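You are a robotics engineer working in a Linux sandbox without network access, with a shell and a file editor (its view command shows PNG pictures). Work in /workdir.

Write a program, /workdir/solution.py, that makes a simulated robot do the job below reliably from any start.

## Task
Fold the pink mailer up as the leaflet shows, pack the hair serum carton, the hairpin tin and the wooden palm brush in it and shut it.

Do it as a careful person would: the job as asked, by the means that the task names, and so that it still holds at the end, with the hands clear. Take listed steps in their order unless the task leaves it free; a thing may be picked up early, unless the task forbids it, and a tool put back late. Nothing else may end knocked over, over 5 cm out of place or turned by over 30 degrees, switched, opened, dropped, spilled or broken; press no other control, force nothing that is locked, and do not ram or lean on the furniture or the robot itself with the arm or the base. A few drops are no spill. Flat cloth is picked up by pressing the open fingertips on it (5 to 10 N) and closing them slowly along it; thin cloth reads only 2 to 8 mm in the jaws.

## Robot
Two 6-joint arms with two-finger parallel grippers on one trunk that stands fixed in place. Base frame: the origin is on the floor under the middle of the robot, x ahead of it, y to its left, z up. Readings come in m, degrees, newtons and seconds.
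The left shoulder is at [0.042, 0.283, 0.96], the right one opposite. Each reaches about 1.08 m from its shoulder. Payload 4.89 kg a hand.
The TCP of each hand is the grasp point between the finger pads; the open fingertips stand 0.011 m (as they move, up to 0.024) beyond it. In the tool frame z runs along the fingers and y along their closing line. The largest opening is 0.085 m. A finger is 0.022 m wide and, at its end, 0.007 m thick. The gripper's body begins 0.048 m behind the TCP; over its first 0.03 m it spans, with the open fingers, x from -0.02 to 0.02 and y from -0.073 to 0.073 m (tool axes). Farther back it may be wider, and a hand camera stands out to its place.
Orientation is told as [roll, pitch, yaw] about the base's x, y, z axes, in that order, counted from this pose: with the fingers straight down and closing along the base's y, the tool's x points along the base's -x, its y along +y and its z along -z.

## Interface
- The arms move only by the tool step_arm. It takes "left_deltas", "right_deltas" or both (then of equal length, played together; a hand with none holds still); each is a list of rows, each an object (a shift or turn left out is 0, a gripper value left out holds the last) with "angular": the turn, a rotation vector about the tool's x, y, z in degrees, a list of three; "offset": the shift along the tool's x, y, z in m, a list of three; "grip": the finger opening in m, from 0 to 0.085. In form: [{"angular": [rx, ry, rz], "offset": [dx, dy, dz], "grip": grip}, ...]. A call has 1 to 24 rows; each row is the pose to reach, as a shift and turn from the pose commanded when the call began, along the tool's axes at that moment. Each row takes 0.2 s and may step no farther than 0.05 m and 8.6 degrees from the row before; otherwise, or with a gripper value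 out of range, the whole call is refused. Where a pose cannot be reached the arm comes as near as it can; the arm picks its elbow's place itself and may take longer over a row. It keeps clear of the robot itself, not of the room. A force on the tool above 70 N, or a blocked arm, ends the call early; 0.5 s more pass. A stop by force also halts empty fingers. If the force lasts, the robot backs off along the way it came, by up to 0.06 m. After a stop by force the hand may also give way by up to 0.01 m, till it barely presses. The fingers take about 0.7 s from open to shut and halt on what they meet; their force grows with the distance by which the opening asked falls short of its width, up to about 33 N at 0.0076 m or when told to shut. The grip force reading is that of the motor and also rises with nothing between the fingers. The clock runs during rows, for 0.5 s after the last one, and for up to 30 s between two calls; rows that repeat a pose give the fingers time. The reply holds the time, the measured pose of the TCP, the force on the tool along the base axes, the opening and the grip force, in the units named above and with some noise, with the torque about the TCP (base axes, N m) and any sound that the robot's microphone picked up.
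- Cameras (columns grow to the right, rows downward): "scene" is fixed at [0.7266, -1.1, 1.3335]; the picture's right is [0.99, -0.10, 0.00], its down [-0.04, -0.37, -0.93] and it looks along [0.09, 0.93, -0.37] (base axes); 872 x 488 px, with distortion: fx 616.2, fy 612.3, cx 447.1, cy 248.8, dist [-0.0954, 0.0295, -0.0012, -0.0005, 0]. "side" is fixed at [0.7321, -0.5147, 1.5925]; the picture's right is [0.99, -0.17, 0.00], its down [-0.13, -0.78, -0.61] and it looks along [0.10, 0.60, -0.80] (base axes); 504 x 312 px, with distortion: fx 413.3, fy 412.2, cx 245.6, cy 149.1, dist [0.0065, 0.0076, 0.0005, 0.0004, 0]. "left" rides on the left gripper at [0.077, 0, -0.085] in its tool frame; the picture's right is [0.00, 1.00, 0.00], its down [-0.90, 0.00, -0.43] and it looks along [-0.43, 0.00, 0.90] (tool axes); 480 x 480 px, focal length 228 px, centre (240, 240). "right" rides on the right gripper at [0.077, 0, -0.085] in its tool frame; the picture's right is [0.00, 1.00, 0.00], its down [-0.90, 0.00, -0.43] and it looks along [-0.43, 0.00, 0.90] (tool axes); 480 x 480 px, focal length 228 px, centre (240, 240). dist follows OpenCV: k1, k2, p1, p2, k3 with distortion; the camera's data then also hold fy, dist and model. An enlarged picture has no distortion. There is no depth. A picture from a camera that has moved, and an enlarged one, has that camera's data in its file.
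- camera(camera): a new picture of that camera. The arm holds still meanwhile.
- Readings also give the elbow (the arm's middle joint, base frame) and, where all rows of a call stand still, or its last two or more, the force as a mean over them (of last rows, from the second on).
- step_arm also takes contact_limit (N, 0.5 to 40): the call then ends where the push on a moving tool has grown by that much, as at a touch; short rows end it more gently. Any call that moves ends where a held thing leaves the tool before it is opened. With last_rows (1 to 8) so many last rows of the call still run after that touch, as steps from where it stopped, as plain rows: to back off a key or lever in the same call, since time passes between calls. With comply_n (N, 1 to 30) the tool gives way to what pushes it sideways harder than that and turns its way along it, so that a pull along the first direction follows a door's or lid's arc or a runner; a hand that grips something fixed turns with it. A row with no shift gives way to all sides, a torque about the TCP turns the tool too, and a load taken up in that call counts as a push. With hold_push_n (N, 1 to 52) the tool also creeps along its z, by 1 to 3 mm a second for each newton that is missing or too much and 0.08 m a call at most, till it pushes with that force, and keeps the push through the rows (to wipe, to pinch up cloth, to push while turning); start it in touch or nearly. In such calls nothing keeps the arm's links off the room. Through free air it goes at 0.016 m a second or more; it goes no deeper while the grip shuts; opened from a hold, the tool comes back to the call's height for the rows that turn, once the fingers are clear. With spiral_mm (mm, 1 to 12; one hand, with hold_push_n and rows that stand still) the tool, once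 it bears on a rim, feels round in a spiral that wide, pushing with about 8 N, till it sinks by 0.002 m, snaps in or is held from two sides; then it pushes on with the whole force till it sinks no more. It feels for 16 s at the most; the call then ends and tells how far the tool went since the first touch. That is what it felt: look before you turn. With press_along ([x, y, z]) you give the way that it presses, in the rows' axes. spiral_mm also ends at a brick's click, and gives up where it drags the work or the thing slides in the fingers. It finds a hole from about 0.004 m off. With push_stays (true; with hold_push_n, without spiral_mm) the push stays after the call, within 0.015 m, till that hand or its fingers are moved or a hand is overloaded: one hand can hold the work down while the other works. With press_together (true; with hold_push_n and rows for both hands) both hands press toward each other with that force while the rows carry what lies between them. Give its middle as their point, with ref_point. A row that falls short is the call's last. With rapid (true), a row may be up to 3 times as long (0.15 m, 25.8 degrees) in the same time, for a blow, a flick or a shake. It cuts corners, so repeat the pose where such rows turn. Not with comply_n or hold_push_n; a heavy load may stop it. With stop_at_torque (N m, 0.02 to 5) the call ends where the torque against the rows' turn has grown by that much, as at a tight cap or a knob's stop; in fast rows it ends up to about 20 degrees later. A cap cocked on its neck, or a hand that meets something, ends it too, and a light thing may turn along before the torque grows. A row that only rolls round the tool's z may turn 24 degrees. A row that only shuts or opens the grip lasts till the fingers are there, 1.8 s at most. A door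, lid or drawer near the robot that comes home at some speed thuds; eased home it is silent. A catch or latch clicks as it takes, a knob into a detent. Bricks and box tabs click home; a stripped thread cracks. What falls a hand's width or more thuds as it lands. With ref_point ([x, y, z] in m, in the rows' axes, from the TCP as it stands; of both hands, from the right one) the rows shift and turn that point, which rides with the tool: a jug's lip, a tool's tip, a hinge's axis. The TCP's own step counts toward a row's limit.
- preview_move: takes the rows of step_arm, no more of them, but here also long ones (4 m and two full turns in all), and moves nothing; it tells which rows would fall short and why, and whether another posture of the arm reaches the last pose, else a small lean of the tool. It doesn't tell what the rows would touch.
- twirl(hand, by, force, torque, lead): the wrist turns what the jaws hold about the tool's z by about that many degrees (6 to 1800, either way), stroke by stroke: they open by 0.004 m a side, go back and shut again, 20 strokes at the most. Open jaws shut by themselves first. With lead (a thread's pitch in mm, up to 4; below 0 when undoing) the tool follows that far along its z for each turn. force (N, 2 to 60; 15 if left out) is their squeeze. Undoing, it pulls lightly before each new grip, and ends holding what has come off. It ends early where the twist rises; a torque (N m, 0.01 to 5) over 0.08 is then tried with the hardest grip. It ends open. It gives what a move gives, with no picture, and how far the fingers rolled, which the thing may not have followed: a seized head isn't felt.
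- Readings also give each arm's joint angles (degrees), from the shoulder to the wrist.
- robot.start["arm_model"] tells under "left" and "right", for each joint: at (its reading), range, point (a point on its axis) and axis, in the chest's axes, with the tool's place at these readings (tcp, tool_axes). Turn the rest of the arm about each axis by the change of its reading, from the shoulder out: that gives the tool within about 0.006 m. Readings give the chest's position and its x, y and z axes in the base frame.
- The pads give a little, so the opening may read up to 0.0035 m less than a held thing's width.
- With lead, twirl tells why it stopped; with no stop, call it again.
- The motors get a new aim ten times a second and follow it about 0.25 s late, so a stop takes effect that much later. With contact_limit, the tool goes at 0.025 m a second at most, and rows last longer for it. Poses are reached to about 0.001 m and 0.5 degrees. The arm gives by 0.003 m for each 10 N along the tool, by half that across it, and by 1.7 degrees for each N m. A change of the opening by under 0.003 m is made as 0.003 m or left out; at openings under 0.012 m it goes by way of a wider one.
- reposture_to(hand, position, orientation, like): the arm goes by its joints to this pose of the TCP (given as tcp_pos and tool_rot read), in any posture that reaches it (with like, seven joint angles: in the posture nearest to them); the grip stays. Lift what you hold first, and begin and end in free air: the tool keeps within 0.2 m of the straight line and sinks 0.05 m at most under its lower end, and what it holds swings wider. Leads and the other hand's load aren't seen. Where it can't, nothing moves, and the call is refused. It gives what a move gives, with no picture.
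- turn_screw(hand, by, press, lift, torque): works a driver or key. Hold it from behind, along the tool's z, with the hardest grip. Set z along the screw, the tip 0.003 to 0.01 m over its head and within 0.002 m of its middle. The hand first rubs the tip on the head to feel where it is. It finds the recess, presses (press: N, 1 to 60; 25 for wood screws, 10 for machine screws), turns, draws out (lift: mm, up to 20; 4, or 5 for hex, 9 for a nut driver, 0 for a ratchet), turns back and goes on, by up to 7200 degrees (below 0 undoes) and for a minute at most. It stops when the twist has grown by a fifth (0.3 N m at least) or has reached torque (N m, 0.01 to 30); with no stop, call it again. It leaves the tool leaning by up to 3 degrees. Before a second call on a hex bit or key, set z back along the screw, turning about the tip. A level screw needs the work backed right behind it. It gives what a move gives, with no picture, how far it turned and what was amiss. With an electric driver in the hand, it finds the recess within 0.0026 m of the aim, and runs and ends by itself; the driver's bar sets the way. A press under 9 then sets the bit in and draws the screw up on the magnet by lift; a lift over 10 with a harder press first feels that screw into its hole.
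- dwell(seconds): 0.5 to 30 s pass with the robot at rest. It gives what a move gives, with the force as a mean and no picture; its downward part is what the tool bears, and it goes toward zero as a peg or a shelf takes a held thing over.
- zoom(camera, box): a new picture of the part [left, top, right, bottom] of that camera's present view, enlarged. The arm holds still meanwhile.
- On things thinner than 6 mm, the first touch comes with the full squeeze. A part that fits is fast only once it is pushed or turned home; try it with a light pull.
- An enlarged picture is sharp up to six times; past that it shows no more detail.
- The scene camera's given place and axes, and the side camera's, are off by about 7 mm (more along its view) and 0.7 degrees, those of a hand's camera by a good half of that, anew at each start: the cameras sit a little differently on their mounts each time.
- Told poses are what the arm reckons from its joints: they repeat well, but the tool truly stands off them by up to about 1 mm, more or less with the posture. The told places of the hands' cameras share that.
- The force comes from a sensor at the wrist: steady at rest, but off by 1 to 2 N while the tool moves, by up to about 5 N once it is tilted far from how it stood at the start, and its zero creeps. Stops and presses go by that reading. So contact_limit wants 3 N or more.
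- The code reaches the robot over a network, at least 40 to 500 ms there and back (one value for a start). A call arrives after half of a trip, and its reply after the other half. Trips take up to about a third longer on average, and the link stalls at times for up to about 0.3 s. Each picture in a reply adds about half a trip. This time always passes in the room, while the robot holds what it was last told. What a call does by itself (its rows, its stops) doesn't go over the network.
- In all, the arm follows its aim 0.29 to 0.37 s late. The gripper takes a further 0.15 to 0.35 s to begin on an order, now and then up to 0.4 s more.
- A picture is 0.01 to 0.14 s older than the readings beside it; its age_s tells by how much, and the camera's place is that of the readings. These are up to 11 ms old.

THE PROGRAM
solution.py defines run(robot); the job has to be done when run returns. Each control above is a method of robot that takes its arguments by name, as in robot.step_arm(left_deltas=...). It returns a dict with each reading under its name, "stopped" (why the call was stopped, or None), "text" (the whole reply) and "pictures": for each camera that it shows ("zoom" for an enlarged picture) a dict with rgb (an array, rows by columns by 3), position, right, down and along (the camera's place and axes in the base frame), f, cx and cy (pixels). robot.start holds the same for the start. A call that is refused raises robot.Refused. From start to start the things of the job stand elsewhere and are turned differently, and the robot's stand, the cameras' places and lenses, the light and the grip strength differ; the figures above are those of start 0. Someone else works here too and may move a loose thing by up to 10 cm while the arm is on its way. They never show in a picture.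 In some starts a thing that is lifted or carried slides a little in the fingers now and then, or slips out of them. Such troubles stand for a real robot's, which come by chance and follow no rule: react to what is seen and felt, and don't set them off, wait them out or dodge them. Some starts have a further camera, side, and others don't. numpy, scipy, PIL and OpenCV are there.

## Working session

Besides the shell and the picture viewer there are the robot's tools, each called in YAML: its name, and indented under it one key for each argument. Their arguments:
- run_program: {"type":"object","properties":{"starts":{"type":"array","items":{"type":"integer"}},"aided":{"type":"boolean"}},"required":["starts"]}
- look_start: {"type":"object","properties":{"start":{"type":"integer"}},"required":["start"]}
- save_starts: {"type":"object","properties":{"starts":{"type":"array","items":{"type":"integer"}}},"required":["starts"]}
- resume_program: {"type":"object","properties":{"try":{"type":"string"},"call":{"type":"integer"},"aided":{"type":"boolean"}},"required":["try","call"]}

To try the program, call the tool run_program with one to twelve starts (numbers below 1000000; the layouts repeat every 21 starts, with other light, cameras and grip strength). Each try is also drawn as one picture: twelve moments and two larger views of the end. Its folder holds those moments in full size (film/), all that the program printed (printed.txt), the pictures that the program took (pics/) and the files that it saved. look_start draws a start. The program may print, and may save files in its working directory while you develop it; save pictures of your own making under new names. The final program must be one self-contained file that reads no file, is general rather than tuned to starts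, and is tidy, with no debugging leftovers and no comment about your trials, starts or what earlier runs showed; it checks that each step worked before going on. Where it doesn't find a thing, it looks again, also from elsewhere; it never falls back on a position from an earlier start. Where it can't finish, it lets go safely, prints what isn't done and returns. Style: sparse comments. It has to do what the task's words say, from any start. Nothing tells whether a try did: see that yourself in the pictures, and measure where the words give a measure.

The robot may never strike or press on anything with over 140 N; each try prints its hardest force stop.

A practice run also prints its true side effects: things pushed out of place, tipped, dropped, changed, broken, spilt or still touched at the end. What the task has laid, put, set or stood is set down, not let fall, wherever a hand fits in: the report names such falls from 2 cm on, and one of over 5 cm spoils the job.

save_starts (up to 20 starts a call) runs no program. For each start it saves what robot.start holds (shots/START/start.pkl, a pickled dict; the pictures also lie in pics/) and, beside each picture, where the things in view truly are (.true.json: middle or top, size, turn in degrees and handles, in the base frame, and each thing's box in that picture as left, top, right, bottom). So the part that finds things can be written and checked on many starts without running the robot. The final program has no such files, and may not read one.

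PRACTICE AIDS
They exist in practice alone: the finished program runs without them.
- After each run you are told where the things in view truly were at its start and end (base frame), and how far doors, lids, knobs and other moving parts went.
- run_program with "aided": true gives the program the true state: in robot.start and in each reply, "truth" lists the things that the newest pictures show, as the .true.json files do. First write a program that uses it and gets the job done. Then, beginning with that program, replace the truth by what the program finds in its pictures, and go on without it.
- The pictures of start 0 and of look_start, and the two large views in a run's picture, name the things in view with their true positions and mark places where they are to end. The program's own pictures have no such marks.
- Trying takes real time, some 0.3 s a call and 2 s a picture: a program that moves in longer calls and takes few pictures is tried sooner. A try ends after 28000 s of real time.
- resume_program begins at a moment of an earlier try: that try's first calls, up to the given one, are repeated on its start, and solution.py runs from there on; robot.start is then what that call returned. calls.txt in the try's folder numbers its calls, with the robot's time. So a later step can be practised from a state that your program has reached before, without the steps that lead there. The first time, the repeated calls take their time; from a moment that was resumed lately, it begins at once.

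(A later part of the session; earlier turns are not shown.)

```bash
cd /workdir && cat src/a_head.py src/c_arms.py
```

```text
"""Folds the pink mailer, packs the carton, the tin and the brush in it, and shuts it."""
import cv2
import numpy as np
from scipy.ndimage import map_coordinates
from scipy.spatial.transform import Rotation

X, Y, Z = np.eye(3)
DOWN = np.diag([-1.0, 1.0, -1.0])
SIDE = {'left': 1, 'right': -1}
OTHER = {'left': 'right', 'right': 'left'}
TABLE = 0.74
CARD = 0.003


class Setback(Exception):
    """A step went wrong in a way that may be worth another try."""


class GiveUp(Exception):
    pass


def unit(v):
    return np.asarray(v, float) / np.linalg.norm(v)


def rot(axis, degrees):
    return cv2.Rodrigues(unit(axis) * np.radians(degrees))[0]


def sind(a):
    return np.sin(np.radians(a))


def cosd(a):
    return np.cos(np.radians(a))


def wrap(a, period=360):
    return (a + period / 2) % period - period / 2


def lerp(x, xs, values):
    return np.array([np.interp(x, xs, column) for column in np.array(values, float).T])


def tool(z, y):
    z = unit(z)
    y = unit(y - z * (y @ z))
    return np.column_stack([np.cross(y, z), y, z])


# ---- Moving. A pose is (position, orientation, opening); an opening of None keeps the last.

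def reach(opening):
    """How far the fingertips stand beyond the TCP."""
    return 0.0237 + np.sqrt(0.057 ** 2 - (opening / 2 - 0.0065) ** 2) - np.sqrt(0.057 ** 2 - 0.0065 ** 2)


def shifted(pose, by):
    return pose[0] + by, pose[1], pose[2]


def opened(pose, opening):
    return pose[0], pose[1], opening


def looking(target, lean, heading, roll, distance):
    """The pose from which the hand's camera has the target in its view, clear of the fingers."""
    R = rot(Z, heading) @ rot(Y, -lean) @ rot(Z, roll) @ DOWN
    return target - R @ [0.077 - 0.2 * distance, 0, 0.98 * distance - 0.085], R, 0.085


def stretch(hand, pose):
    """How far the wrist has to be from the arm's mount."""
    return np.linalg.norm(pose[0] - 0.24 * pose[1][:, 2] - [0.06, 0.42 * SIDE[hand], 0.96])


class Frame:
    """The mailer's own axes (u, v, up), from the middle of its base."""

    def __init__(self, x, y, yaw):
        self.origin, self.yaw, self.axes = np.array([x, y, TABLE]), yaw, rot(Z, yaw)

    def point(self, q):
        return self.origin + self.axes @ q

    def tips(self, q, R, opening=0.0, offset=(0, 0, 0)):
        """Puts the point at offset (tool axes, from the middle of the fingertips) on q."""
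        R = self.axes @ R
        return self.point(q) - R @ (np.array(offset) + reach(opening) * Z), R, opening

    def pushing(self, q, normal, R):
        """Shut fingertips over q, their leading corner on the plane through q that they push along normal."""
        return self.tips(q - normal * (0.011 * abs(R[:, 0] @ normal) + 0.007 * abs(R[:, 1] @ normal)), R)


class Arms:
    def __init__(self, robot):
        self.robot, self.reply, self.heard = robot, robot.start, ''
        self.aim = {hand: self.pose(hand) for hand in SIDE}

    def pose(self, hand):
        R = Rotation.from_euler('xyz', self.reply[hand + '_tool_rot'], degrees=True).as_matrix() @ DOWN
        return np.array(self.reply[hand + '_tcp_pos']), R, None

    def force(self, hand):
        return np.array(self.reply[hand + '_ft_force'])

    def width(self, hand):
        return self.reply[hand + '_grip_width']

    def dwell(self, seconds):
        self.reply = self.robot.dwell(seconds=seconds)

    def move(self, hand, *poses, step=0.04, turn=8.0, hold=0, laden=False, **options):
        """Goes through the poses; True if a contact_limit ended the move."""
        rows, last = [], self.aim[hand]
        for p, R, opening in poses:
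            spin = Rotation.from_matrix(last[1].T @ R).as_rotvec()
            count = int(max(np.linalg.norm(p - last[0]) / step, np.degrees(np.linalg.norm(spin)) / turn) - 1e-6) + 1
            rows += [(last[0] + k * (p - last[0]), last[1] @ cv2.Rodrigues(k * spin)[0], opening)
                     for k in np.arange(1, count + 1) / count]
            last = p, R
        rows += rows[-1:] * hold
        restarts = 0
        while rows:
            p0, R0, _ = self.aim[hand]
            deltas = [{'offset': (R0.T @ (p - p0)).tolist(),
                       'angular': Rotation.from_matrix(R0.T @ R).as_rotvec(degrees=True).tolist(),
                       **({} if opening is None else {'grip': float(np.clip(opening, 0, 0.085))})}
                      for p, R, opening in rows[:24]]
            self.reply = self.robot.step_arm(**{hand + '_deltas': deltas}, **options)
            self.heard += ''.join(line for line in self.reply['text'].splitlines() if line.startswith('heard'))
            stop, short = self.reply['stopped'], 'out of reach' in self.reply['text']
            self.aim[hand] = self.pose(hand) if stop or short else rows[len(deltas) - 1]
            if short:
                raise Setback(f'the {hand} arm fell short')
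            if not stop:
                rows = rows[24:]
            elif 'held thing left' in stop and not laden and restarts < 8:
                restarts += 1
                rows = rows[int(stop.split('row ')[1].split()[0]) - 1:]
                self.move(hand, rows[0], step=step, turn=turn)
            elif 'contact_limit' in options and 'held thing left' not in stop:
                return True
            else:
                raise Setback(f'the {hand} arm stopped: {stop}')
        return False

    def press(self, hand, way, rest, force, limit):
        """Creeps along way, limit at most, till the push exceeds the reading rest by force; True if it does."""
        start, gone = self.aim[hand], 0.0
        while (missing := force - (rest - self.force(hand)) @ way) > 0 and gone < limit:
            gone += np.clip(missing / 2500, 0.002, 0.004)
            self.move(hand, shifted(start, gone * way), hold=2)
        return missing <= 0
```

```bash
cd /workdir && cat src/b_vision.py
```

```text
# ---- The mailer's shape. On the flat blank u runs from the front wall toward the lid, v to the left.

def oblong(u0, u1, v0, v1):
    return [(u0, v0), (u1, v0), (u1, v1), (u0, v1)]


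class Panel:
    """A convex piece of the blank; its first corner lies on the crease that joins it to its parent."""

    def __init__(self, parent, outward, outline):
        self.parent = parent
        self.corners = np.column_stack([outline, np.zeros(len(outline))])
        self.axis = np.cross([*outward, 0], Z)
        sides = np.roll(self.corners, -1, 0) - self.corners
        lengths = np.linalg.norm(sides, axis=1)
        self.normals = np.cross(sides, Z) / lengths[:, None] * np.sign(np.cross(sides[0], sides[1])[2])
        self.offsets = (self.normals * self.corners).sum(1)
        spots = [(i, d / n) for i, n in enumerate(lengths) for d in np.arange(0.004, n - 0.003, 0.005)]
        self.rim = np.array([self.corners[i] + k * sides[i] for i, k in spots])
        self.out = self.normals[[i for i, _ in spots]]
        self.crease = np.zeros(len(spots), bool)

    def holds(self, points):
        return (points @ self.normals.T < self.offsets).all(-1)


def blank():
    tuck = [(0.2205, 0.082), (0.265, 0.082), (0.2775, 0.0768), (0.2825, 0.064)]
    ear = np.array([(0.054, 0.095), (0.117, 0.095), (0.117, 0.118), (0.102, 0.1415), (0.054, 0.1415)])
    wing = [(0.122, 0.087), (0.214, 0.087), (0.19, 0.146), (0.166, 0.146), (0.145, 0.133), (0.128, 0.111)]
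    inner = [(-0.0487, 0.174), (0.0487, 0.174), (0.0455, 0.24), (-0.0455, 0.24)]
    panels = {'base': Panel(None, (1, 0), oblong(-0.0515, 0.0515, -0.098, 0.098)),
              'front': Panel('base', (-1, 0), oblong(-0.0515, -0.12, -0.095, 0.095)),
              'back': Panel('base', (1, 0), oblong(0.0515, 0.121, -0.095, 0.095)),
              'lid': Panel('back', (1, 0), oblong(0.121, 0.2205, -0.087, 0.087)),
              'tuck': Panel('lid', (1, 0), tuck + [(u, -v) for u, v in tuck[::-1]])}
    for side, s in SIDE.items():
        for name, parent, outline in (('front ear', 'front', ear * (-1, 1)), ('back ear', 'back', ear),
                                      ('wing', 'lid', wing),
                                      ('outer', 'base', oblong(-0.0525, 0.0525, 0.098, 0.167)),
                                      ('top', side + ' outer', oblong(-0.0525, 0.0525, 0.167, 0.174)),
                                      ('inner', side + ' top', inner)):
            panels[f'{side} {name}'] = Panel(parent, (0, s), np.array(outline) * (1, s))
    for panel in panels.values():
        if panel.parent:
            for a, b in ((panel, panels[panel.parent]), (panels[panel.parent], panel)):
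                a.crease |= b.holds(a.rim + 0.001 * a.out)
    return panels


PANELS = blank()
FLAT = {name: 0.0 for name in PANELS if name != 'base'}


def placed(box):
    """Turn and shift of each panel into the base frame; box holds x, y, yaw and each crease's angle."""
    places = {'base': (rot(Z, box['yaw']), np.array([box['x'], box['y'], TABLE + CARD / 2]))}
    for name, panel in PANELS.items():
        if panel.parent:
            R, t = places[panel.parent]
            Q = rot(panel.axis, box[name])
            places[name] = (R @ Q, t + R @ (panel.corners[0] - Q @ panel.corners[0]))
    return places


def mailer_shape(box):
    return [PANELS[name].corners @ R.T + t for name, (R, t) in placed(box).items()]


def first_hit(places, eye, points):
    """How far along the rays from eye to points (1 at the points) the card is first met."""
    nearest = np.full(len(points), np.inf)
    for name, (R, t) in places.items():
        start, rays = (eye - t) @ R, (points - eye) @ R
        k = -start[2] / np.where(np.abs(rays[:, 2]) < 1e-9, 1e-9, rays[:, 2])
        hit = (k > 0) & PANELS[name].holds(start + k[:, None] * rays)
        nearest[hit] = np.minimum(nearest[hit], k[hit])
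    return nearest


# ---- Seeing.

def sample(image, pixels):
    return map_coordinates(image, [pixels[..., 1] - 0.5, pixels[..., 0] - 0.5], order=1, cval=np.nan)


def ramp(value, low, high):
    return np.clip((value - low) / (high - low), 0, 1)


def disc(size):
    return cv2.getStructuringElement(cv2.MORPH_ELLIPSE, (size, size))


class View:
    """A hand camera's picture. error is the camera's shift and turn on its mount, tint its colour cast."""

    def __init__(self, picture, camera, error, tint):
        self.camera = camera
        self.f, self.centre = picture['f'], np.array([picture['cx'], picture['cy']])
        self.told = np.array(picture['position']), np.array([picture[k] for k in ('right', 'down', 'along')]).T
        self.correct(error)
        self.rgb = cv2.GaussianBlur(picture['rgb'].astype(np.float32), (0, 0), 0.8)
        self.balance(tint)

    def correct(self, error):
        position, axes = self.told
        self.eye, self.axes = position + axes @ error[:3], axes @ cv2.Rodrigues(error[3:])[0]

    def balance(self, tint):
        r, g, b = np.log(self.rgb + 10).transpose(2, 0, 1)
        red, blue, light = r - g - tint[0], b - g - tint[1], self.rgb.max(2)
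        self.red, self.blue, self.light = red, blue, light
        self.pink = 2 * ramp(red + 0.6 * blue, -0.05, 0.33) * ramp(blue, -0.4, -0.25) - 1
        pink = ramp(self.pink, 0, 0.5)
        teal = ramp(-red, 0.15, 0.3) * ramp(-blue, -0.18, -0.1)
        yellow = ramp(-blue - red, 0.22, 0.32) * ramp(-blue, 0.36, 0.44) * ramp(red, -0.05, 0.02)
        spots = cv2.morphologyEx(r, cv2.MORPH_BLACKHAT, disc(11))
        bristles = cv2.morphologyEx(ramp(spots, 0.2, 0.35), cv2.MORPH_CLOSE, disc(21))
        bristles *= ramp(cv2.blur(red, (15, 15)), 0.06, 0.12) * ramp(-cv2.blur(blue, (15, 15)), 0.08, 0.15)
        brown = np.maximum(ramp(red, 0.17, 0.25) * ramp(-blue, 0.22, 0.32), bristles)
        brown *= 1 - cv2.morphologyEx(yellow, cv2.MORPH_CLOSE, disc(15)) * ramp(-red, -0.28, -0.2)
        wood = ramp(-blue, 0.12, 0.2) * ramp(-self.pink, 0, 0.5)
        rest = np.maximum(np.maximum(wood, pink), 0.2 * (light > 70))
        self.evidence = {name: colour - (1 - colour) * rest
                         for name, colour in (('mailer', pink), ('carton', teal), ('tin', yellow), ('brush', brown))}

    def project(self, points):
        q = (points - self.eye) @ self.axes
        return self.centre + self.f * q[..., :2] / np.maximum(q[..., 2:], 0.01)

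    def cover(self, polygons):
        mask = np.zeros(self.light.shape, np.uint8)
        for polygon in polygons:
            cv2.fillConvexPoly(mask, cv2.convexHull(np.int32(8 * self.project(polygon) - 4)), 1, shift=3)
        return mask


def overlap(views, thing, polygons):
    """Pixels that speak for the thing, less those that speak against it, within its outline."""
    total = 0.0
    for view in views:
        mask = view.cover(polygons)
        total += cv2.mean(view.evidence[thing], mask)[0] * cv2.countNonZero(mask)
    return total


def climb(score, state, steps, rounds=3):
    """Pattern search over the entries of state that steps names; the steps halve in each round."""
    best = score(state)
    for scale in 0.5 ** np.arange(rounds):
        for _ in range(12):
            before = best
            for key, step in steps.items():
                for sign in (1, -1):
                    trial = {**state, key: state[key] + sign * scale * step}
                    value = score(trial)
                    if value > best:
                        state, best = trial, value
                        break
            if best == before:
                break
    return state


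def edges(view, box):
    """Points of the card's outline where this view should show pink meeting something else."""
    places, parts = placed(box), []
    for index, (name, panel) in enumerate(PANELS.items()):
        R, t = places[name]
        rays = panel.rim - (view.eye - t) @ R
        rays /= np.linalg.norm(rays, axis=1, keepdims=True)
        along = np.cross(Z, panel.out)
        across = np.cross(along, rays)
        across *= np.sign((across * panel.out).sum(1, keepdims=True)) / np.linalg.norm(across, axis=1, keepdims=True)
        rim = panel.rim + CARD / 2 * np.where(panel.crease[:, None], across, -np.sign(rays[:, 2:]) * Z)
        cut = ~panel.crease & ((rays * panel.out).sum(1) < -0.6)
        part = (np.full(len(rim), index), rim, rim @ R.T + t, across @ R.T, along @ R.T, cut)
        parts.append([column[np.abs(rays[:, 2]) > 0.15] for column in part])
    index, local, points, outward, tangent, cut = map(np.concatenate, zip(*parts))
    distance = np.linalg.norm(points - view.eye, axis=1)
    beyond = first_hit(places, view.eye, points + 0.005 * outward)
    pixels = view.project(points)
    keep = ((first_hit(places, view.eye, points) > 1 - 0.002 / distance)
            & (np.isinf(beyond) | cut & (beyond > 1 + 0.01 / distance))
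            & ((pixels > 3) & (pixels < np.array(view.light.shape[::-1]) - 3)).all(1))
    points, pixels = points[keep], pixels[keep]
    normal = (view.project(points + 0.001 * tangent[keep]) - pixels) @ [[0, 1], [-1, 0]]
    normal /= np.linalg.norm(normal, axis=1, keepdims=True)
    normal *= 1000 * (normal * (view.project(points + 0.001 * outward[keep]) - pixels)).sum(1, keepdims=True)
    return {'index': index[keep], 'local': local[keep], 'pixels': pixels, 'normal': normal}


def match(view, edge, span):
    """Distance along each edge's normal to the nearest place where the pink ends; nan where there is none."""
    steps = np.arange(-span - 0.002, span + 0.0021, 0.0004)
    profile = sample(view.pink, edge['pixels'][:, None] + edge['normal'][:, None] * steps[:, None])
    here, after = profile[:, 5:-5], profile[:, 6:-4]
    ends = (here > 0) & (after <= 0) & (profile[:, :-10] > 0.4) & (np.minimum(profile[:, 8:-2], profile[:, 10:]) < -0.2)
    found = np.where(ends, steps[5:-5] + 0.0004 * here / np.maximum(here - after, 1e-6), np.inf)
    best = found[np.arange(len(found)), np.abs(found).argmin(1)]
    return np.where(np.isfinite(best), best, np.nan)


def fit(views, box, slack, errors=None):
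    """Moves the entries of box that slack names (with how far each may be off) onto the pictures' edges.
    With errors, a dict by camera, the cameras' mounting errors are fitted too."""
    keys, cameras = list(slack), list(errors or ())
    sigma = np.array([slack[k] for k in keys] + ([0.004] * 3 + [0.008] * 3) * len(cameras))
    prior = np.concatenate([[box[k] for k in keys], np.zeros(6 * len(cameras))])

    def unpack(z):
        values = prior + sigma * z
        for camera, error in zip(cameras, values[len(keys):].reshape(-1, 6)):
            errors[camera] = error
            for view in views:
                if view.camera == camera:
                    view.correct(error)
        return {**box, **dict(zip(keys, values))}

    def misses(z):
        R, t = map(np.array, zip(*placed(unpack(z)).values()))
        out = []
        for view, edge, shift in pairs:
            pixels = view.project((R[edge['index']] @ edge['local'][..., None])[..., 0] + t[edge['index']])
            out.append(((pixels - edge['pixels']) * edge['normal']).sum(1) / (edge['normal'] ** 2).sum(1) - shift)
        return np.concatenate(out)

    z = np.zeros(len(sigma))
    for span in (0.012, 0.008, 0.005, 0.003, 0.002):
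        now, pairs = unpack(z), []
        for view in views:
            edge = edges(view, now)
            shift = match(view, edge, span)
            found = ~np.isnan(shift)
            pairs.append((view, {k: v[found] for k, v in edge.items()}, shift[found]))
        miss = misses(z)
        J = np.column_stack([(misses(z + 1e-3 * d) - miss) / 1e-3 for d in np.eye(len(z))])
        step = np.zeros(len(z))
        for _ in range(6):
            weight = 0.003 ** -2 / (1 + ((miss + J @ step) / (span / 3)) ** 2)
            step = -np.linalg.solve(J.T * weight @ J + np.eye(len(z)), J.T * weight @ miss + z)
        z += step
    return unpack(z)


def agreement(views, box, span=0.0025):
    """Of the outline's points that aren't hidden, the shares that the pictures bear out and that they deny."""
    good = bad = 0
    for view in views:
        edge = edges(view, box)
        found = ~np.isnan(match(view, edge, span))
        inside = sample(view.evidence['mailer'], edge['pixels'] - 0.004 * edge['normal'])
        good += found.sum()
        bad += (~found & (np.abs(inside) > 0.5)).sum()
    return good / (good + bad + 10), bad / (good + bad + 10)


def refind(views, box, loose, strides=(0.008, 4)):
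    """The mailer's place and its loose creases, starting from what was expected."""
    steps = {'x': strides[0], 'y': strides[0], 'yaw': strides[1], **{name: 12 for name in loose}}

    def score(state):
        return overlap(views, 'mailer', mailer_shape(state)) - 20 * sum(abs(state[k] - box[k]) / steps[k] for k in steps)

    return fit(views, climb(score, box, steps), {'x': 0.005, 'y': 0.005, 'yaw': 2, **{name: 8 for name in loose}})


def search(views, box, loose, turns):
    """As refind, for a mailer that may lie anywhere near."""
    def score(state):
        return overlap(views, 'mailer', mailer_shape(state))

    shifts = (-0.1, -0.05, 0, 0.05, 0.1)
    starts = [max(({**box, 'x': box['x'] + dx, 'y': box['y'] + dy, 'yaw': box['yaw'] + turn}
                   for dx in shifts for dy in shifts), key=score) for turn in turns]
    starts = sorted(starts, key=score)[-4:]
    best = max((climb(score, start, {'x': 0.024, 'y': 0.024, 'yaw': 10}) for start in starts), key=score)
    return refind(views, best, loose)


# ---- The goods.

class Good:
    """coloured: the heights between which it shows its colour; hold: the fingertips' height above its foot."""

    def __init__(self, length, width, height, corner, coloured, hold):
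        self.width, self.height, self.hold = width, height, hold
        rim = [((length / 2 - corner[0]) * np.sign(cosd(a)) + corner[0] * cosd(a),
                (width / 2 - corner[1]) * np.sign(sind(a)) + corner[1] * sind(a)) for a in np.arange(5, 360, 10)]
        self.points = np.array([(u, v, z) for v, u in rim for z in coloured])


GOODS = {'carton': Good(0.1, 0.034, 0.018, (0, 0), (0, 0.018), 0.009),
         'tin': Good(0.071, 0.046, 0.016, (0.008, 0.008), (0.013, 0.016), 0.005),
         'brush': Good(0.087, 0.046, 0.018, (0.0435, 0.023), (0.001, 0.009), 0.0015)}


def good_shape(name, item):
    return [GOODS[name].points @ rot(Z, item['yaw']).T + [item['x'], item['y'], item['z']]]


def spot_good(view, name, foot):
    """The best place for this good on a level at height foot, and how much of it shows its colour there."""
    def score(item):
        return overlap([view], name, good_shape(name, item))

    scale = view.f / (view.eye[2] - foot)
    glow = cv2.GaussianBlur(np.maximum(view.evidence[name], 0), (0, 0), 0.02 * scale)
    row, column = np.unravel_index(glow.argmax(), glow.shape)
    ray = view.axes @ [*(np.array([column, row]) + 0.5 - view.centre) / view.f, 1]
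    x, y, _ = view.eye + ray * (foot + 0.01 - view.eye[2]) / min(ray[2], -0.1)
    starts = [{'x': x, 'y': y, 'z': foot, 'yaw': yaw} for yaw in (-60, 0, 60)]
    item = max((climb(score, start, {'x': 0.008, 'y': 0.008, 'yaw': 16}, 5) for start in starts), key=score)
    share = score(item) / max(cv2.countNonZero(view.cover(good_shape(name, item))), 200)
    return {**item, 'yaw': wrap(item['yaw'], 180)}, share
```

```bash
cd /workdir && sed -n 1,330p src/d_job.py
```

```text
# ---- The job.

PARKED = {'left': (np.array([0.5, 0.42, 1.02]), DOWN, None), 'right': (np.array([0.5, -0.3, 1.02]), DOWN, None)}
# (lean, heading, roll) of a hand that looks
LOOKOUTS = {'left': [(28, -105, 90), (25, -30, 30), (8, -60, 60)],
            'right': [(35, 100, -80), (38, 45, -45), (48, 70, -60)]}
ROLLED = {'left': [(25, -80, 0), (20, -25, 25), (10, -40, 110)],
          'right': [(35, 85, 0), (35, 45, -45), (35, 50, -115)]}
GRAZING = [(35, 100, -80), (68, 95, -90), (62, 55, -70)]
WIDE, CLOSE = [70, 10, 410, 350], [120, 80, 360, 320]
RAKED = rot(Y, -32) @ DOWN
LID_HINGE, LID = np.array([0.0515, 0, 0.071]), 0.0995
BOARD = TABLE + 0.008


def heading(angle):
    """The lid's direction, or the tuck's, at this many degrees from upright toward the front wall."""
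    return np.array([-sind(angle), 0, cosd(angle)])


def sideways(s, angle, tilt):
    """Fingers pointing in from side s, closing across a flap that stands at angle."""
    z = -s * Y * cosd(tilt) - heading(angle) * sind(tilt)
    x = heading(angle) * cosd(tilt) - s * Y * sind(tilt)
    return np.column_stack([x, np.cross(z, x), z])


def leaning(angle, lean=58):
    """Fingers pointing in and down from the right, their tips in line along heading(angle)."""
    z = Y * sind(lean) - Z * cosd(lean)
    return tool(z, heading(angle) - Y * (heading(angle) @ z) / z[1])


class Job:
    def __init__(self, robot):
        self.robot, self.arms = robot, Arms(robot)
        self.move = self.arms.move
        self.errors = {hand: np.zeros(6) for hand in SIDE}
        self.tints = {hand: np.zeros(2) for hand in SIDE}
        self.box, self.seen, self.loose, self.fresh = None, FLAT, set(), False
        self.holds = {hand: None for hand in SIDE}
        self.latched, self.packed = set(), {}
        self.tries = 0

    @property
    def frame(self):
        return Frame(self.box['x'], self.box['y'], self.box['yaw'])

    # Looking.

    def picture(self, hand, window=WIDE):
        picture = self.robot.zoom(camera=hand, box=window)['pictures']['zoom']
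        return View(picture, hand, self.errors[hand], self.tints[hand])

    def view(self, hand, target, lookout, distance, window=WIDE):
        self.move(hand, looking(target, *lookout, distance), hold=1)
        return self.picture(hand, window)

    def park(self, hand):
        p, R, _ = self.arms.aim[hand]
        if np.linalg.norm(p - PARKED[hand][0]) > 0.01:
            self.move(hand, (np.array([p[0], p[1], max(p[2], 0.95)]), R, None), PARKED[hand])

    def survey(self):
        """Finds the flat blank, and uses it to learn how each hand's camera sits and tints."""
        middle = np.array([0.81, 0.18, TABLE]) + [(0, 0, 0), (0, 0.1, 0), (0, -0.1, 0)][self.tries % 3]
        self.park('right')
        views = [self.view('left', middle, lookout, 0.4) for lookout in ROLLED['left'][:2]]
        box = search(views, {**FLAT, 'x': middle[0] - 0.05, 'y': middle[1], 'yaw': 0.0}, (), range(-180, 180, 20))
        if overlap(views, 'mailer', mailer_shape(box)) < 20000:
            raise Setback('the mailer is not in view')
        F = Frame(box['x'], box['y'], wrap(box['yaw']))
        views.append(self.view('left', F.point([0.04, 0, 0]), ROLLED['left'][2], 0.34))
        views.append(self.view('left', F.point([0.05, 0.14, 0]), (15, 0, -50), 0.19))
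        self.park('left')
        views += [self.view('right', F.point([0.04, 0, 0]), lookout, 0.4) for lookout in ROLLED['right']]
        views.append(self.view('right', F.point([0, -0.14, 0]), (15, 50, 20), 0.19))
        self.box, self.fresh = self.calibrate(views, {**box, 'yaw': F.yaw}), True

    def calibrate(self, views, box):
        tints = {}
        for hand in SIDE:
            own = [view for view in views if view.camera == hand]
            card = [(view.cover(mailer_shape(box)) > 0) & (view.light > 70) for view in own]
            colours = np.concatenate([np.column_stack([v.red[k], v.blue[k]]) for v, k in zip(own, card)])
            tints[hand] = np.median(colours, axis=0) - (0.31, 0.02)
            for view in own:
                view.balance(tints[hand])
        errors = dict(self.errors)
        box = fit(views, box, {'x': 0.02, 'y': 0.02, 'yaw': 5}, errors)
        if min(agreement([view], box)[0] for view in views) < 0.6:
            raise Setback('the pictures of the blank do not agree')
        self.errors, self.tints = errors, tints
        return box

    def expect(self, creases, loose=True):
        self.box.update(creases)
        self.loose = self.loose | set(creases) if loose else self.loose - set(creases)
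        self.fresh = False

    def look(self, hand, lookouts=None):
        """Measures where the mailer lies and how its loose creases stand."""
        if not self.holds[OTHER[hand]]:
            self.park(OTHER[hand])
        corners = np.concatenate(mailer_shape(self.box))
        middle = (corners.min(0) + corners.max(0)) / 2
        middle = (middle + self.frame.point([0, 0, 0.04])) / 2
        distance = 0.3 if len(self.latched) == 2 else 0.36
        loose = sorted(self.loose)
        views = [self.view(hand, middle, lookout, distance) for lookout in lookouts or LOOKOUTS[hand][:2]]
        box = refind(views, self.box, loose)
        if agreement(views, box)[0] < 0.84:
            lagging = [{**box, **{k: self.box[k] + lag * (self.seen[k] - self.box[k]) for k in loose}} for lag in (0.4, 0.8, 1)]
            box = max(box, *(refind(views, guess, loose) for guess in lagging), key=lambda b: agreement(views, b)[0])
        if agreement(views, box)[0] < 0.6:
            views += [self.view(hand, middle, LOOKOUTS[hand][i], distance + 0.06) for i in (2, 0)]
            box = max(refind(views, box, loose), search(views, self.box, loose, range(-45, 46, 15)),
                      key=lambda b: agreement(views, b)[0])
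            if agreement(views, box)[0] < 0.5:
                raise Setback('the mailer does not look as it should')
        self.box, self.seen, self.fresh = box, dict(box), True

    def confirm(self, hand):
        """A last glance, from where the hand stands, that the mailer has not been moved."""
        if agreement([self.picture(hand)], self.box, 0.006)[1] > 0.5:
            raise Setback('the mailer has been moved')

    def check(self, crease, low, high):
        if not low <= self.box[crease] <= high:
            raise Setback(f'the {crease} fold stands at {self.box[crease]:.0f} degrees')

    # Holding and carrying the mailer.

    def grasp(self, hand, what, over, shut, above=0.075):
        self.move(hand, shifted(over, above * Z), hold=1)
        self.confirm(hand)
        self.holds[hand] = what
        self.move(hand, over, step=0.02)
        self.move(hand, shut, hold=4)
        if not 0.001 < self.arms.width(hand) < 0.014:
            raise Setback(f'the {hand} hand missed the {what}')

    def hold_front(self, hand, lean=25):
        if self.holds[hand] != 'front wall':
            s, F = SIDE[hand], self.frame
            R = rot(X, -lean * s) @ rot(Z, 90 * s) @ DOWN
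            shut = F.tips([-0.0515, 0.05 * s, 0.04], R)
            self.grasp(hand, 'front wall', opened(F.tips([-0.0515 - 0.055 * cosd(self.box['front']), 0.05 * s, 0.04], R), 0.05), shut)
            self.expect({'front': 90})

    def hold_side(self, hand, height=0.04):
        if self.holds[hand] != 'side':
            s, F = SIDE[hand], self.frame
            shut = F.tips([0.012, 0.095 * s, height], RAKED)
            self.move(hand, F.tips([-0.04, 0.17 * s, 0.17], RAKED, 0.05))
            self.grasp(hand, 'side', opened(shut, 0.05), shut)

    def let_go(self, hand):
        if self.holds[hand]:
            self.move(hand, (self.arms.pose(hand)[0], self.arms.aim[hand][1], None))
            self.move(hand, opened(self.arms.aim[hand], 0.045), hold=3)
            self.move(hand, shifted(self.arms.aim[hand], 0.1 * Z), step=0.02)
            self.holds[hand] = None

    def is_at(self, x, y, yaw, room=0.008):
        return np.hypot(self.box['x'] - x, self.box['y'] - y) < room and abs(wrap(self.box['yaw'] - yaw)) < 4

    def carry(self, hand, *stations):
        """Slides the held mailer through the stations (x, y, yaw)."""
        F = self.frame
        p, R = F.axes.T @ (self.arms.pose(hand)[0] - F.origin), F.axes.T @ self.arms.aim[hand][1]
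        poses = [(G.point(p), G.axes @ R, None) for G in (Frame(*station) for station in stations)]
        self.fresh = False
        try:
            self.move(hand, *(shifted(pose, 0.001 * Z) for pose in poses), poses[-1], step=0.015, turn=5, hold=1, laden=True)
        finally:
            at, turned, _ = self.arms.pose(hand)
            M = turned @ R.T
            yaw = np.degrees(np.arctan2(M[1, 0], M[0, 0]))
            x, y, _ = at - rot(Z, yaw) @ p
            self.box.update(x=x, y=y, yaw=yaw)

    def swing(self, goal, lean):
        """Turns the blank by its front wall, well away from the goods."""
        self.hold_front('left', lean)
        turns = np.linspace(self.box['yaw'], goal[2], 4)
        self.carry('left', *((x, 0.28, yaw) for x, yaw in zip((0.7, 0.7, 0.69), turns[:3])), goal)

    def bring(self, hand, goal):
        """Leaves the tray at goal, held by its side in this hand alone."""
        if not self.holds[hand] and not self.holds[OTHER[hand]]:
            self.park(OTHER[hand])
        self.hold_side(hand)
        self.let_go(OTHER[hand])
        if not self.is_at(*goal):
            self.park(OTHER[hand])
            self.carry(hand, goal)
        self.look(OTHER[hand])
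        if not self.is_at(*goal, 0.015):
            raise Setback('the mailer slipped')

    # Folding the tray.

    def lift_edge(self, hand, F, edge, out, R, level, force, radius, until):
        """Starts a flap up by friction on its cut edge, then takes it again with the fingertips well below that edge."""
        def at(angle, gap, height):
            return F.pushing(edge + out * (gap - radius * (1 - cosd(angle))) + height * Z, -out, R)

        way, clear = -F.axes @ out, at(0, 0.007, 0.012)
        for more in (0, 3, 6):
            self.move(hand, clear, at(0, 0.007, level), at(0, 0.003, level), step=0.01, hold=2)
            rest = self.arms.force(hand)
            if not self.arms.press(hand, way, rest, 3, 0.011):
                break
            self.arms.press(hand, way, rest, force + more, 0.014)
            gap = (at(0, 0, level)[0] - self.arms.aim[hand][0]) @ way
            self.move(hand, *(at(t, gap * np.interp(t, [20, 55], [1, 0]), level + 0.92 * radius * sind(t))
                              for t in range(4, 49, 4)), hold=3)
            risen = (rest - self.arms.force(hand)) @ way > 2
            self.move(hand, at(0, 0.007, 0.046), step=0.01)
            if risen:
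                break
        self.move(hand, clear, *(at(t, 0, max(radius * sind(t) - 0.014, 0.003)) for t in range(10, until + 1, 5)), step=0.01)

    def feel(self, hand, pose):
        """How far the surface under the fingertips lies above where pose expects it."""
        self.move(hand, shifted(pose, 0.008 * Z))
        self.move(hand, shifted(pose, -0.0025 * Z), step=0.004, hold=2)
        height = self.arms.pose(hand)[0][2] - pose[0][2]
        if height > 0.0025:
            raise Setback('something is under the fingers')
        return height

    def fold_front(self):
        if 82 < self.box['front'] < 105:
            return
        F, flat = self.frame, self.box['front'] < 2
        upright = rot(Y, 0.5) @ DOWN

        def holder(s, z):
            return F.pushing(np.array([0.028, 0.02 * s, z]), -Z, rot(X, 45 * s) @ rot(Y, 12) @ DOWN)

        def wall(angle):
            along, normal = np.array([-cosd(angle), 0, sind(angle)]), np.array([sind(angle), 0, cosd(angle)])
            R = rot(X, -s * np.interp(angle, [90, 155], [0, 25])) @ rot(Y, np.interp(angle, [90, 110], [-2, -15])) @ DOWN
            return F.pushing([-0.0515, 0.04 * s, 0.0015] + 0.05 * along - 0.0015 * normal, normal, R)

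        hand = min(SIDE, key=lambda h: max(stretch(h, F.tips([-0.08, 0.04 * SIDE[h], 0], upright)),
                                           stretch(OTHER[h], holder(SIDE[h], 0))))
        s, other = SIDE[hand], OTHER[hand]
        self.park(hand)
        self.move(other, holder(s, 0.16), holder(s, 0.03), hold=1)
        self.move(hand, F.tips([-0.15, 0.1 * s, 0.14], upright), F.tips([-0.135, 0.04 * s, 0.05], upright), hold=1)
        self.confirm(other)
        self.move(other, holder(s, 0.008))
        self.move(other, holder(s, -0.013), step=0.003, hold=2)
        self.expect({'front': 90, 'left front ear': -28, 'right front ear': -28})
        level = 0.0
        if flat:
            top = F.tips([-0.095, 0.04 * s, CARD], upright)
            level = self.feel(hand, top) + 0.0005
            self.move(hand, shifted(top, 0.009 * Z))
        self.lift_edge(hand, F, np.array([-0.12, 0.04 * s, 0]), -X, upright, level, 16, 0.069, 80)
        self.move(hand, *map(wall, range(90, 161, 5)), step=0.01, hold=2)
        self.arms.dwell(8 + 6 * self.tries)
        self.move(hand, *map(wall, range(160, 79, -10)), shifted(wall(75), F.axes @ [-0.03, 0.03 * s, 0.08]))
        self.park(hand)
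        self.move(other, holder(s, 0.12), step=0.02)
        self.look('left')
        self.check('front', 78, 108)

    def fold_back(self):
        """The blank is turned so that the back wall's end overhangs the table, where a finger gets under it."""
        if 78 < self.box['back'] < 105:
            return
        goal = (0.675, 0.28, -90)
        if not self.is_at(*goal):
            self.swing(goal, 0)
            self.let_go('left')
            self.look('left')
            if not self.is_at(*goal):
                raise Setback('the mailer slipped')
        F = self.frame

        def holder(z, lean):
            return F.tips([-0.03, 0, z], rot(Y, -lean) @ DOWN, 0.05, (0.011, 0, 0))

        def wall(angle):
            along, normal = np.array([cosd(angle), 0, sind(angle)]), np.array([-sind(angle), 0, cosd(angle)])
            keys = [0, 45, 90, 135]
            z = unit(lerp(angle, keys, [(-0.15, 1, 0), (-0.32, 1, 0.1), (-0.35, 1, -0.15), (-0.45, 0.5, -1)]))
            x = lerp(angle, keys, [(0, 0, -1), (0.7, 0, -0.7), (1, 0, 0), (1, 0, 0)])
            r, v = lerp(angle, keys, [(0.056, -0.074), (0.056, -0.074), (0.05, -0.074), (0.045, -0.06)])
            return F.pushing([0.0515, v, 0.0015] + r * along - 0.0015 * normal, normal, tool(z, np.cross(z, x)))

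        self.move('left', F.tips([-0.01, 0, 0.14], DOWN, 0.05), hold=1)
        self.confirm('left')
        self.move('left', holder(0.008, 0), holder(0.008, 20))
        self.move('left', holder(-0.011, 20), step=0.003, hold=2)
        self.move('right', (np.array([0.5, -0.1, 0.92]), rot(Y, -45) @ DOWN, 0.0))
        self.move('right', *(shifted(wall(0), by) for by in ([-0.09, 0, 0.06], [-0.08, 0, -0.02], [0, 0, -0.02], 0)), step=0.03)
        self.expect({'back': 86, 'left back ear': -28, 'right back ear': -28, 'lid': -37})
        self.move('right', *map(wall, range(5, 171, 5)), hold=2)
        self.arms.dwell(8 + 6 * self.tries)
        self.move('right', *map(wall, range(170, 69, -10)), shifted(wall(70), [-0.1, -0.03, 0]),
                  (np.array([0.5, -0.15, 0.95]), DOWN, None))
        self.move('left', holder(0.01, 20), holder(0.01, 5), holder(0.14, 5), step=0.02)
        self.look('left')
        self.check('back', 74, 108)

    def fold_ears(self, hand):
        s, other, goal = SIDE[hand], OTHER[hand], (0.7, 0.21, 0)
        if not self.is_at(*goal, 0.02):
            self.let_go('right')
            self.park('right')
            self.swing(goal, 25)
            self.look('right')
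            if not self.is_at(*goal, 0.02):
                raise Setback('the mailer slipped')
        if not self.holds[other]:
            self.let_go(hand)
            self.move(hand, self.frame.tips([0, 0.24 * s, 0.16], DOWN))
            self.move(other, self.frame.tips([-0.05, -0.12 * s, 0.16], DOWN))
            self.hold_front(other)
        F = self.frame
        out = F.axes @ (s * Y)

        def ear(end, angle, r=0.036, back=0.0):
```

```bash
cd /workdir && sed -n 331,800p src/d_job.py
```

```text
            inward = -end * X
            along, normal = s * Y * cosd(angle) + inward * sind(angle), inward * cosd(angle) - s * Y * sind(angle)
            R = rot(X, -55 * s) @ rot(Z, 90 * s + 25 * s * end * np.interp(angle, [50, 100], [1, 0])) @ DOWN
            return F.pushing([end * 0.0515, s * 0.095, 0.0185] + r * along - 0.0015 * normal - back * inward, normal, R)

        names = {-1: hand + ' front ear', 1: hand + ' back ear'}
        for end, name in names.items():
            if self.box[name] < 78:
                ready = ear(end, 0, 0.028, 0.045)
                self.move(hand, shifted(ready, 0.07 * out + 0.1 * Z), shifted(ready, 0.05 * out + 0.005 * Z), ready)
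                self.move(hand, ear(end, 0, 0.032), *(ear(end, a) for a in range(10, 161, 10)), step=0.01, hold=6 + 15 * self.tries)
                self.move(hand, ear(end, 120), ear(end, 90), shifted(ear(end, 90), 0.09 * out + 0.03 * Z), step=0.02)
                self.expect({name: 88})
        self.move(hand, shifted(self.arms.aim[hand], 0.08 * Z))
        self.look(hand)
        for name in names.values():
            self.check(name, 76, 112)

    def fold_side(self, hand):
        """Outer wall up, over the ears, inner wall down, till its tab clicks into the base."""
        s, other, first = SIDE[hand], OTHER[hand], not self.latched
        if self.box[hand + ' outer'] > 82 and self.box[hand + ' top'] + self.box[hand + ' inner'] > 160:
            return self.note_latched(hand)
        self.hold_side(other, 0.032)
        self.let_go(hand)
        if first:
            # Pressing the clamped ears down squares the front and back walls.
            self.arms.press(other, -Z, self.arms.force(other), 24, 0.022)
            self.expect({'front': 90, 'back': 90, other + ' front ear': 90, other + ' back ear': 90})
        self.look(hand)
        F, u = self.frame, -0.022
        upright = rot(X, 0.5 * s) @ rot(Z, -90 * s) @ DOWN

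        def inner(outer, fold, r, R, u=u):
            top = np.array([0.098 + 0.069 * cosd(outer), 0.0015 + 0.069 * sind(outer)])
            v, z = top + 0.007 * np.array([cosd(outer + 10), sind(outer + 10)]) + r * np.array([cosd(outer + fold), sind(outer + fold)])
            normal = np.array([0, -s * sind(outer + fold), cosd(outer + fold)])
            return F.pushing([u, s * v, z] - 0.0015 * normal, normal, R)

        def jaws(outside, z, opening):
            return F.tips([0.03, s * (outside - opening / 2), z], RAKED, opening)

        edge = np.array([u, 0.24 * s, 0])
        beside = F.pushing(edge + 0.006 * s * Y, -s * Y, upright)
        self.move(hand, F.tips([u, 0.26 * s, 0.14], DOWN), shifted(beside, 0.08 * Z))
        level = self.feel(hand, beside) - 0.0002
        self.expect({f'{hand} {name}': 90 for name in ('outer', 'top', 'inner')})
        self.lift_edge(hand, F, edge, s * Y, upright, level, 9, 0.069, 60)
        # Pushed from below, with its folds still open, the strip rises as a whole.
        sweep = [(0, 60, 0.042, 20), (0, 60, 0.035, 35), *((a, 60, 0.032, 35) for a in range(10, 61, 10)),
                 (70, 60, 0.032, 25), (80, 62, 0.034, 15), (90, 65, 0.038, 5), (90, 85, 0.047, 0)]
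        self.move(hand, *(inner(*shape, rot(X, -s * tilt) @ upright) for *shape, tilt in sweep), step=0.008, hold=1)
        self.move(hand, inner(90, 85, 0.047, DOWN, -0.005), inner(90, 85, 0.047, RAKED, 0.025), step=0.01)
        self.move(hand, *(jaws(0.048 + w, 0.091, w) for w in (0.02, 0.04, 0.06)), hold=2)
        if first:
            self.move(other, (self.arms.pose(other)[0] - 0.003 * Z, self.arms.aim[other][1], None))
        self.holds[hand] = 'side'
        self.move(hand, jaws(0.108, 0.065, 0.06), jaws(0.104, 0.062, 0.048), jaws(0.102, 0.06, 0.036), jaws(0.102, 0.06, 0.036),
                  jaws(0.102, 0.038, 0.036), step=0.004, hold=1)
        self.move(hand, *(jaws(0.1003, 0.035, w) for w in (0.03, 0.022, 0.015, 0.012)), step=0.003, hold=2)
        self.move(hand, opened(self.arms.aim[hand], 0.0), hold=3)
        if not 0.007 < self.arms.width(hand) < 0.016:
            raise Setback(f'the {hand} side wall is not between the fingers')
        self.let_go(other)
        self.move(hand, opened(self.arms.aim[hand], 0.013), hold=3)
        self.move(hand, opened(jaws(0.1003, 0.019, 0.012), None), step=0.003, hold=2)
        self.latch(hand)
        self.note_latched(hand)

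    def note_latched(self, hand):
        self.latched.add(hand)
        self.expect({f'{hand} {name}': 90 for name in ('outer', 'top', 'inner', 'front ear', 'back ear')}, loose=False)
        self.expect({'front': 90, 'back': 90}, loose=False)

    def latch(self, hand):
        """The fingers, just snug, keep the tab over its slot while the palm bears on the wall's top."""
        self.arms.heard, rest, start = '', self.arms.force(hand), self.arms.aim[hand]
        for opening in (0.0093, 0.0085, 0.01, 0.009, 0.0097):
            self.move(hand, opened(start, None), step=0.004)
            for width in (0.0, opening):
                self.move(hand, opened(start, width), hold=3)
            for force in (20, 30, 40, 48):
                self.arms.press(hand, -Z, rest, force, 0.02)
                if 'click' in self.arms.heard:
                    self.move(hand, (self.arms.pose(hand)[0] - 0.002 * Z, start[1], 0.0), hold=3)
                    return
        raise Setback(f'the {hand} tab did not click')

    # Packing.

    def find(self, name):
        for x, y, lookout, distance in ((0.81, -0.17, (0, 0, 90), 0.32), (0.81, -0.17, (25, 0, 0), 0.34),
                                        (0.78, 0.0, (20, 90, 0), 0.34), (0.8, -0.33, (15, 0, 0), 0.34)):
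            item, share = spot_good(self.view('right', np.array([x, y, TABLE]), lookout, distance), name, BOARD)
            if share > 0.35:
                return item
        raise Setback(f'the {name} is not in view')

    def pick(self, name):
        good, item = GOODS[name], self.find(name)
        opening = good.width + 0.026

        def over(z, opening=opening):
            F = Frame(item['x'], item['y'], wrap(item['yaw'] + 30, 180) - 30)
            return F.tips([0, 0, z - TABLE], rot(Z, 90) @ DOWN, opening)

        for _ in range(4):
            self.move('right', over(BOARD + 0.07), hold=1)
            seen, share = spot_good(self.picture('right', CLOSE), name, BOARD)
            if share < 0.35:
                raise Setback(f'the {name} has been moved')
            off = np.hypot(seen['x'] - item['x'], seen['y'] - item['y']), abs(wrap(seen['yaw'] - item['yaw'], 180))
            item = seen
            if off[0] < 0.008 and off[1] < 10:
                break
        self.move('right', over(BOARD + 0.025), hold=1)
        self.move('right', over(TABLE - 0.003), step=0.003, contact_limit=4)
        foot = self.arms.pose('right')[0][2] - reach(opening)
        if foot > BOARD + 0.004:
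            raise Setback(f'a finger landed on something beside the {name}')
        grip = over(foot + good.hold, good.width)
        self.move('right', opened(grip, opening), step=0.004)
        self.move('right', opened(grip, good.width - 0.006), hold=4)
        self.holds['right'] = name
        self.move('right', shifted(self.arms.aim['right'], 0.028 * Z), step=0.007, hold=1, laden=True)
        if abs(self.arms.width('right') - good.width + 0.001) > 0.0035:
            raise Setback(f'the {name} is not in the fingers')

    def pack(self, name):
        """The open hand fits in at the middle only, so the goods are stacked there."""
        good, goal = GOODS[name], (0.71, 0.12, 8)
        if not self.is_at(*goal, 0.03):
            self.bring('left', goal)
        if self.holds['left'] or self.holds['right']:
            self.let_go('left')
            self.let_go('right')
            self.look('right')
        self.pick(name)
        F, level = self.frame, CARD + sum(GOODS[other].height for other in self.packed)

        def held(v, z):
            return opened(F.tips([0, v, z + good.hold], rot(Z, 90) @ DOWN, good.width), None)

        self.move('right', held(-0.19, 0.036), held(-0.17, 0.088), held(0, 0.088), step=0.02, hold=1, laden=True)
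        self.confirm('right')
        lowest = max(level - 0.003, 0.022 - good.hold)
        self.move('right', held(0, lowest + 0.018), step=0.012, hold=1, laden=True)
        self.move('right', held(0, lowest), step=0.002, contact_limit=3, laden=True)
        self.move('right', opened(self.arms.aim['right'], good.width + 0.005), hold=4)
        self.holds['right'] = None
        self.move('right', held(0, 0.11), step=0.015, hold=1)
        item, share = spot_good(self.picture('right', CLOSE), name, TABLE + level)
        u, v, _ = F.axes.T @ ([item['x'], item['y'], TABLE] - F.origin)
        if share < 0.2 or abs(u) > 0.03 or abs(v) > 0.06:
            raise Setback(f'the {name} is not seen in the mailer')
        self.packed[name] = item
        self.move('right', held(-0.1, 0.16))

    # Shutting.

    def fold_tuck(self):
        self.bring('left', (0.69, 0.11, -8))
        if self.box['tuck'] > 35:
            return
        F, lid = self.frame, self.box['lid']

        def at(angle, v, opening):
            q = LID_HINGE + LID * heading(lid) + 0.034 * heading(lid + angle) - v * Y
            return opened(F.tips(q, sideways(-1, lid + angle, 35)), opening)

        begin = self.box['tuck']
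        self.move('right', F.tips([0.02, -0.19, 0.18], rot(X, 45) @ rot(Z, -90) @ DOWN, 0.07),
                  at(begin, 0.12, 0.07), at(begin, 0.06, 0.07))
        self.move('right', at(begin, 0.06, 0.0), hold=5)
        self.expect({'tuck': 52})
        self.move('right', *(at(a, 0.06, 0.0) for a in np.arange(begin + 5, 101, 5)), hold=3)
        self.move('right', *(at(a, 0.06, 0.0) for a in range(92, 51, -8)))
        self.move('right', at(52, 0.06, 0.04), hold=3)
        self.move('right', at(52, 0.19, 0.04))
        self.look('right')
        self.check('tuck', 35, 85)

    def fold_wing(self, hand):
        s, name = SIDE[hand], hand + ' wing'
        goal = (0.69, 0.11, -8) if hand == 'right' else (0.7, 0.12, 8)
        if not (self.holds[OTHER[hand]] and self.fresh and self.is_at(*goal, 0.015)):
            self.bring(OTHER[hand], goal)
        if self.box[name] > 92:
            return
        F, lid = self.frame, self.box['lid']

        def at(out, ahead, opening=0.07):
            q = LID_HINGE + 0.06 * heading(lid) + (ahead - opening / 2) * heading(lid + 90) + s * (0.087 + out) * Y
            return F.tips(q, sideways(s, lid, 28), opening, (0.011, 0, 0))

        self.move(hand, F.tips([0.02, 0.22 * s, 0.18], rot(X, -45 * s) @ rot(Z, 90 * s) @ DOWN, 0.07),
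                  at(0.1, -0.035), at(0.036, -0.035))
        self.expect({name: 95})
        sweep = (0.036, 0.0), (0.033, 0.028), (0.018, 0.042), (0, 0.045), (-0.018, 0.044), (-0.032, 0.04)
        self.move(hand, *(at(*spot) for spot in sweep), step=0.006, hold=1)
        self.move(hand, *(at(-0.032, w - 0.0015, w) for w in (0.04, 0.025, 0.014 - 0.002 * self.tries)), hold=4)
        self.arms.dwell(8 + 8 * self.tries)
        self.move(hand, at(-0.032, 0.043), hold=3)
        self.move(hand, at(0.08, 0.043), step=0.015)
        self.move(hand, F.tips([0.02, 0.22 * s, 0.2], rot(X, -45 * s) @ rot(Z, 90 * s) @ DOWN, 0.07))
        self.look(hand)
        self.check(name, 90.5, 115)

    def shut(self):
        """One finger pushes the lid, the other bends the tuck in till it has passed the front wall."""
        goal = (0.7, 0.1, 0)
        if self.holds['left'] or not self.is_at(*goal, 0.015):
            self.hold_side('left')
            self.carry('left', goal)
            self.let_go('left')
            self.look('right')
        F, lid = self.frame, self.box['lid']

        def holder(v, z):
            return F.tips([0.01, v, z], rot(X, -65) @ DOWN, 0.025, (0, -0.0125, 0))

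        def push(angle):
            q = LID_HINGE + 0.065 * heading(angle) - 0.0015 * heading(angle + 90) - 0.06 * Y
            return F.pushing(q, heading(angle + 90), leaning(25))

        def wedge(angle, tuck, roll=None, gap=None):
            fold = LID_HINGE + LID * heading(angle)
            on_lid = fold - 0.035 * heading(angle) - 0.0015 * heading(angle + 90)
            on_tuck = fold + 0.035 * heading(angle + tuck) - 0.0015 * heading(angle + tuck + 90)
            roll = angle + tuck / 2 if roll is None else roll
            R = leaning(roll)
            opening = (np.linalg.norm(on_tuck - on_lid) if gap is None else gap) / abs(R[:, 1] @ heading(roll))
            return F.tips(on_lid - 0.06 * Y, R, opening, (0.011 * np.sign(R[:, 0] @ heading(roll + 90)), -opening / 2, 0))

        self.move('left', holder(0.2, 0.16), holder(0.12, 0.1), hold=1)
        self.confirm('left')
        self.move('left', holder(0.0955, 0.085))
        self.move('left', holder(0.0955, 0.062), step=0.003, hold=2)
        self.move('right', F.tips([0.04, -0.2, 0.19], leaning(60, 45)), shifted(push(lid - 25), F.axes @ [0, -0.1, 0.03]), push(lid - 25))
        self.expect({'lid': 90})
        self.move('right', *map(push, np.arange(lid - 20, 30, 6)),
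                  *(wedge(30, 52, 25, gap) for gap in (0, 0.015, 0.03, 0.045, 0.063)), hold=2)
        self.move('right', *(wedge(30 + k, 52 + k * 65 / 15) for k in range(16)), hold=3)
        self.move('right', *(wedge(a, 117) for a in range(47, 64, 2)), hold=1)
        self.move('right', *(wedge(63, 117, *k) for k in ((115, 0.045), (108, 0.05), (100, 0.06), (90, 0.07))), hold=2)
        self.move('right', *(wedge(a, 90, 90, 0.07) for a in range(66, 94, 3)), hold=2)
        self.arms.dwell(25)
        level = wedge(90, 90, 90, 0.07)
        self.move('right', shifted(level, 0.02 * Z), shifted(level, [0, -0.08, 0.08]), step=0.01)
        self.move('left', holder(0.0955, 0.085), holder(0.18, 0.14), step=0.01)
        self.expect({'tuck': 90})
        self.look('right', GRAZING)
        for crease, low in (('lid', 84), ('tuck', 72), ('left wing', 70), ('right wing', 70)):
            self.check(crease, low, 120)

    # Going through the steps.

    def withdraw(self):
        for hand in SIDE:
            self.let_go(hand)
        for hand in SIDE:
            self.park(hand)

    def attempt(self, step, *args):
        for self.tries in range(4):
            try:
                if self.tries:
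                    self.withdraw()
                    if self.box:
                        self.look('left')
                return step(*args)
            except Setback as setback:
                trouble = setback
                print('Setback:', trouble)
        raise GiveUp(trouble)

    def steps(self):
        return [('finding the mailer', self.survey), ('the front wall', self.fold_front), ('the back wall', self.fold_back),
                ('the right ears', self.fold_ears, 'right'), ('the left ears', self.fold_ears, 'left'),
                ('the right side', self.fold_side, 'right'), ('the left side', self.fold_side, 'left'),
                *((f'packing the {name}', self.pack, name) for name in GOODS),
                ('the left wing', self.fold_wing, 'left'), ('the tuck', self.fold_tuck),
                ('the right wing', self.fold_wing, 'right'), ('shutting the lid', self.shut)]


def run(robot):
    job = Job(robot)
    steps = job.steps()
    try:
        while steps:
            job.attempt(*steps[0][1:])
            steps.pop(0)
        print('The mailer is folded, packed and shut.')
    except GiveUp as trouble:
        print(f'Gave up ({trouble}). Not done:', ', '.join(step[0] for step in steps))
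    try:
        job.withdraw()
    except Setback as trouble:
        print('The hands may not be clear:', trouble)
```

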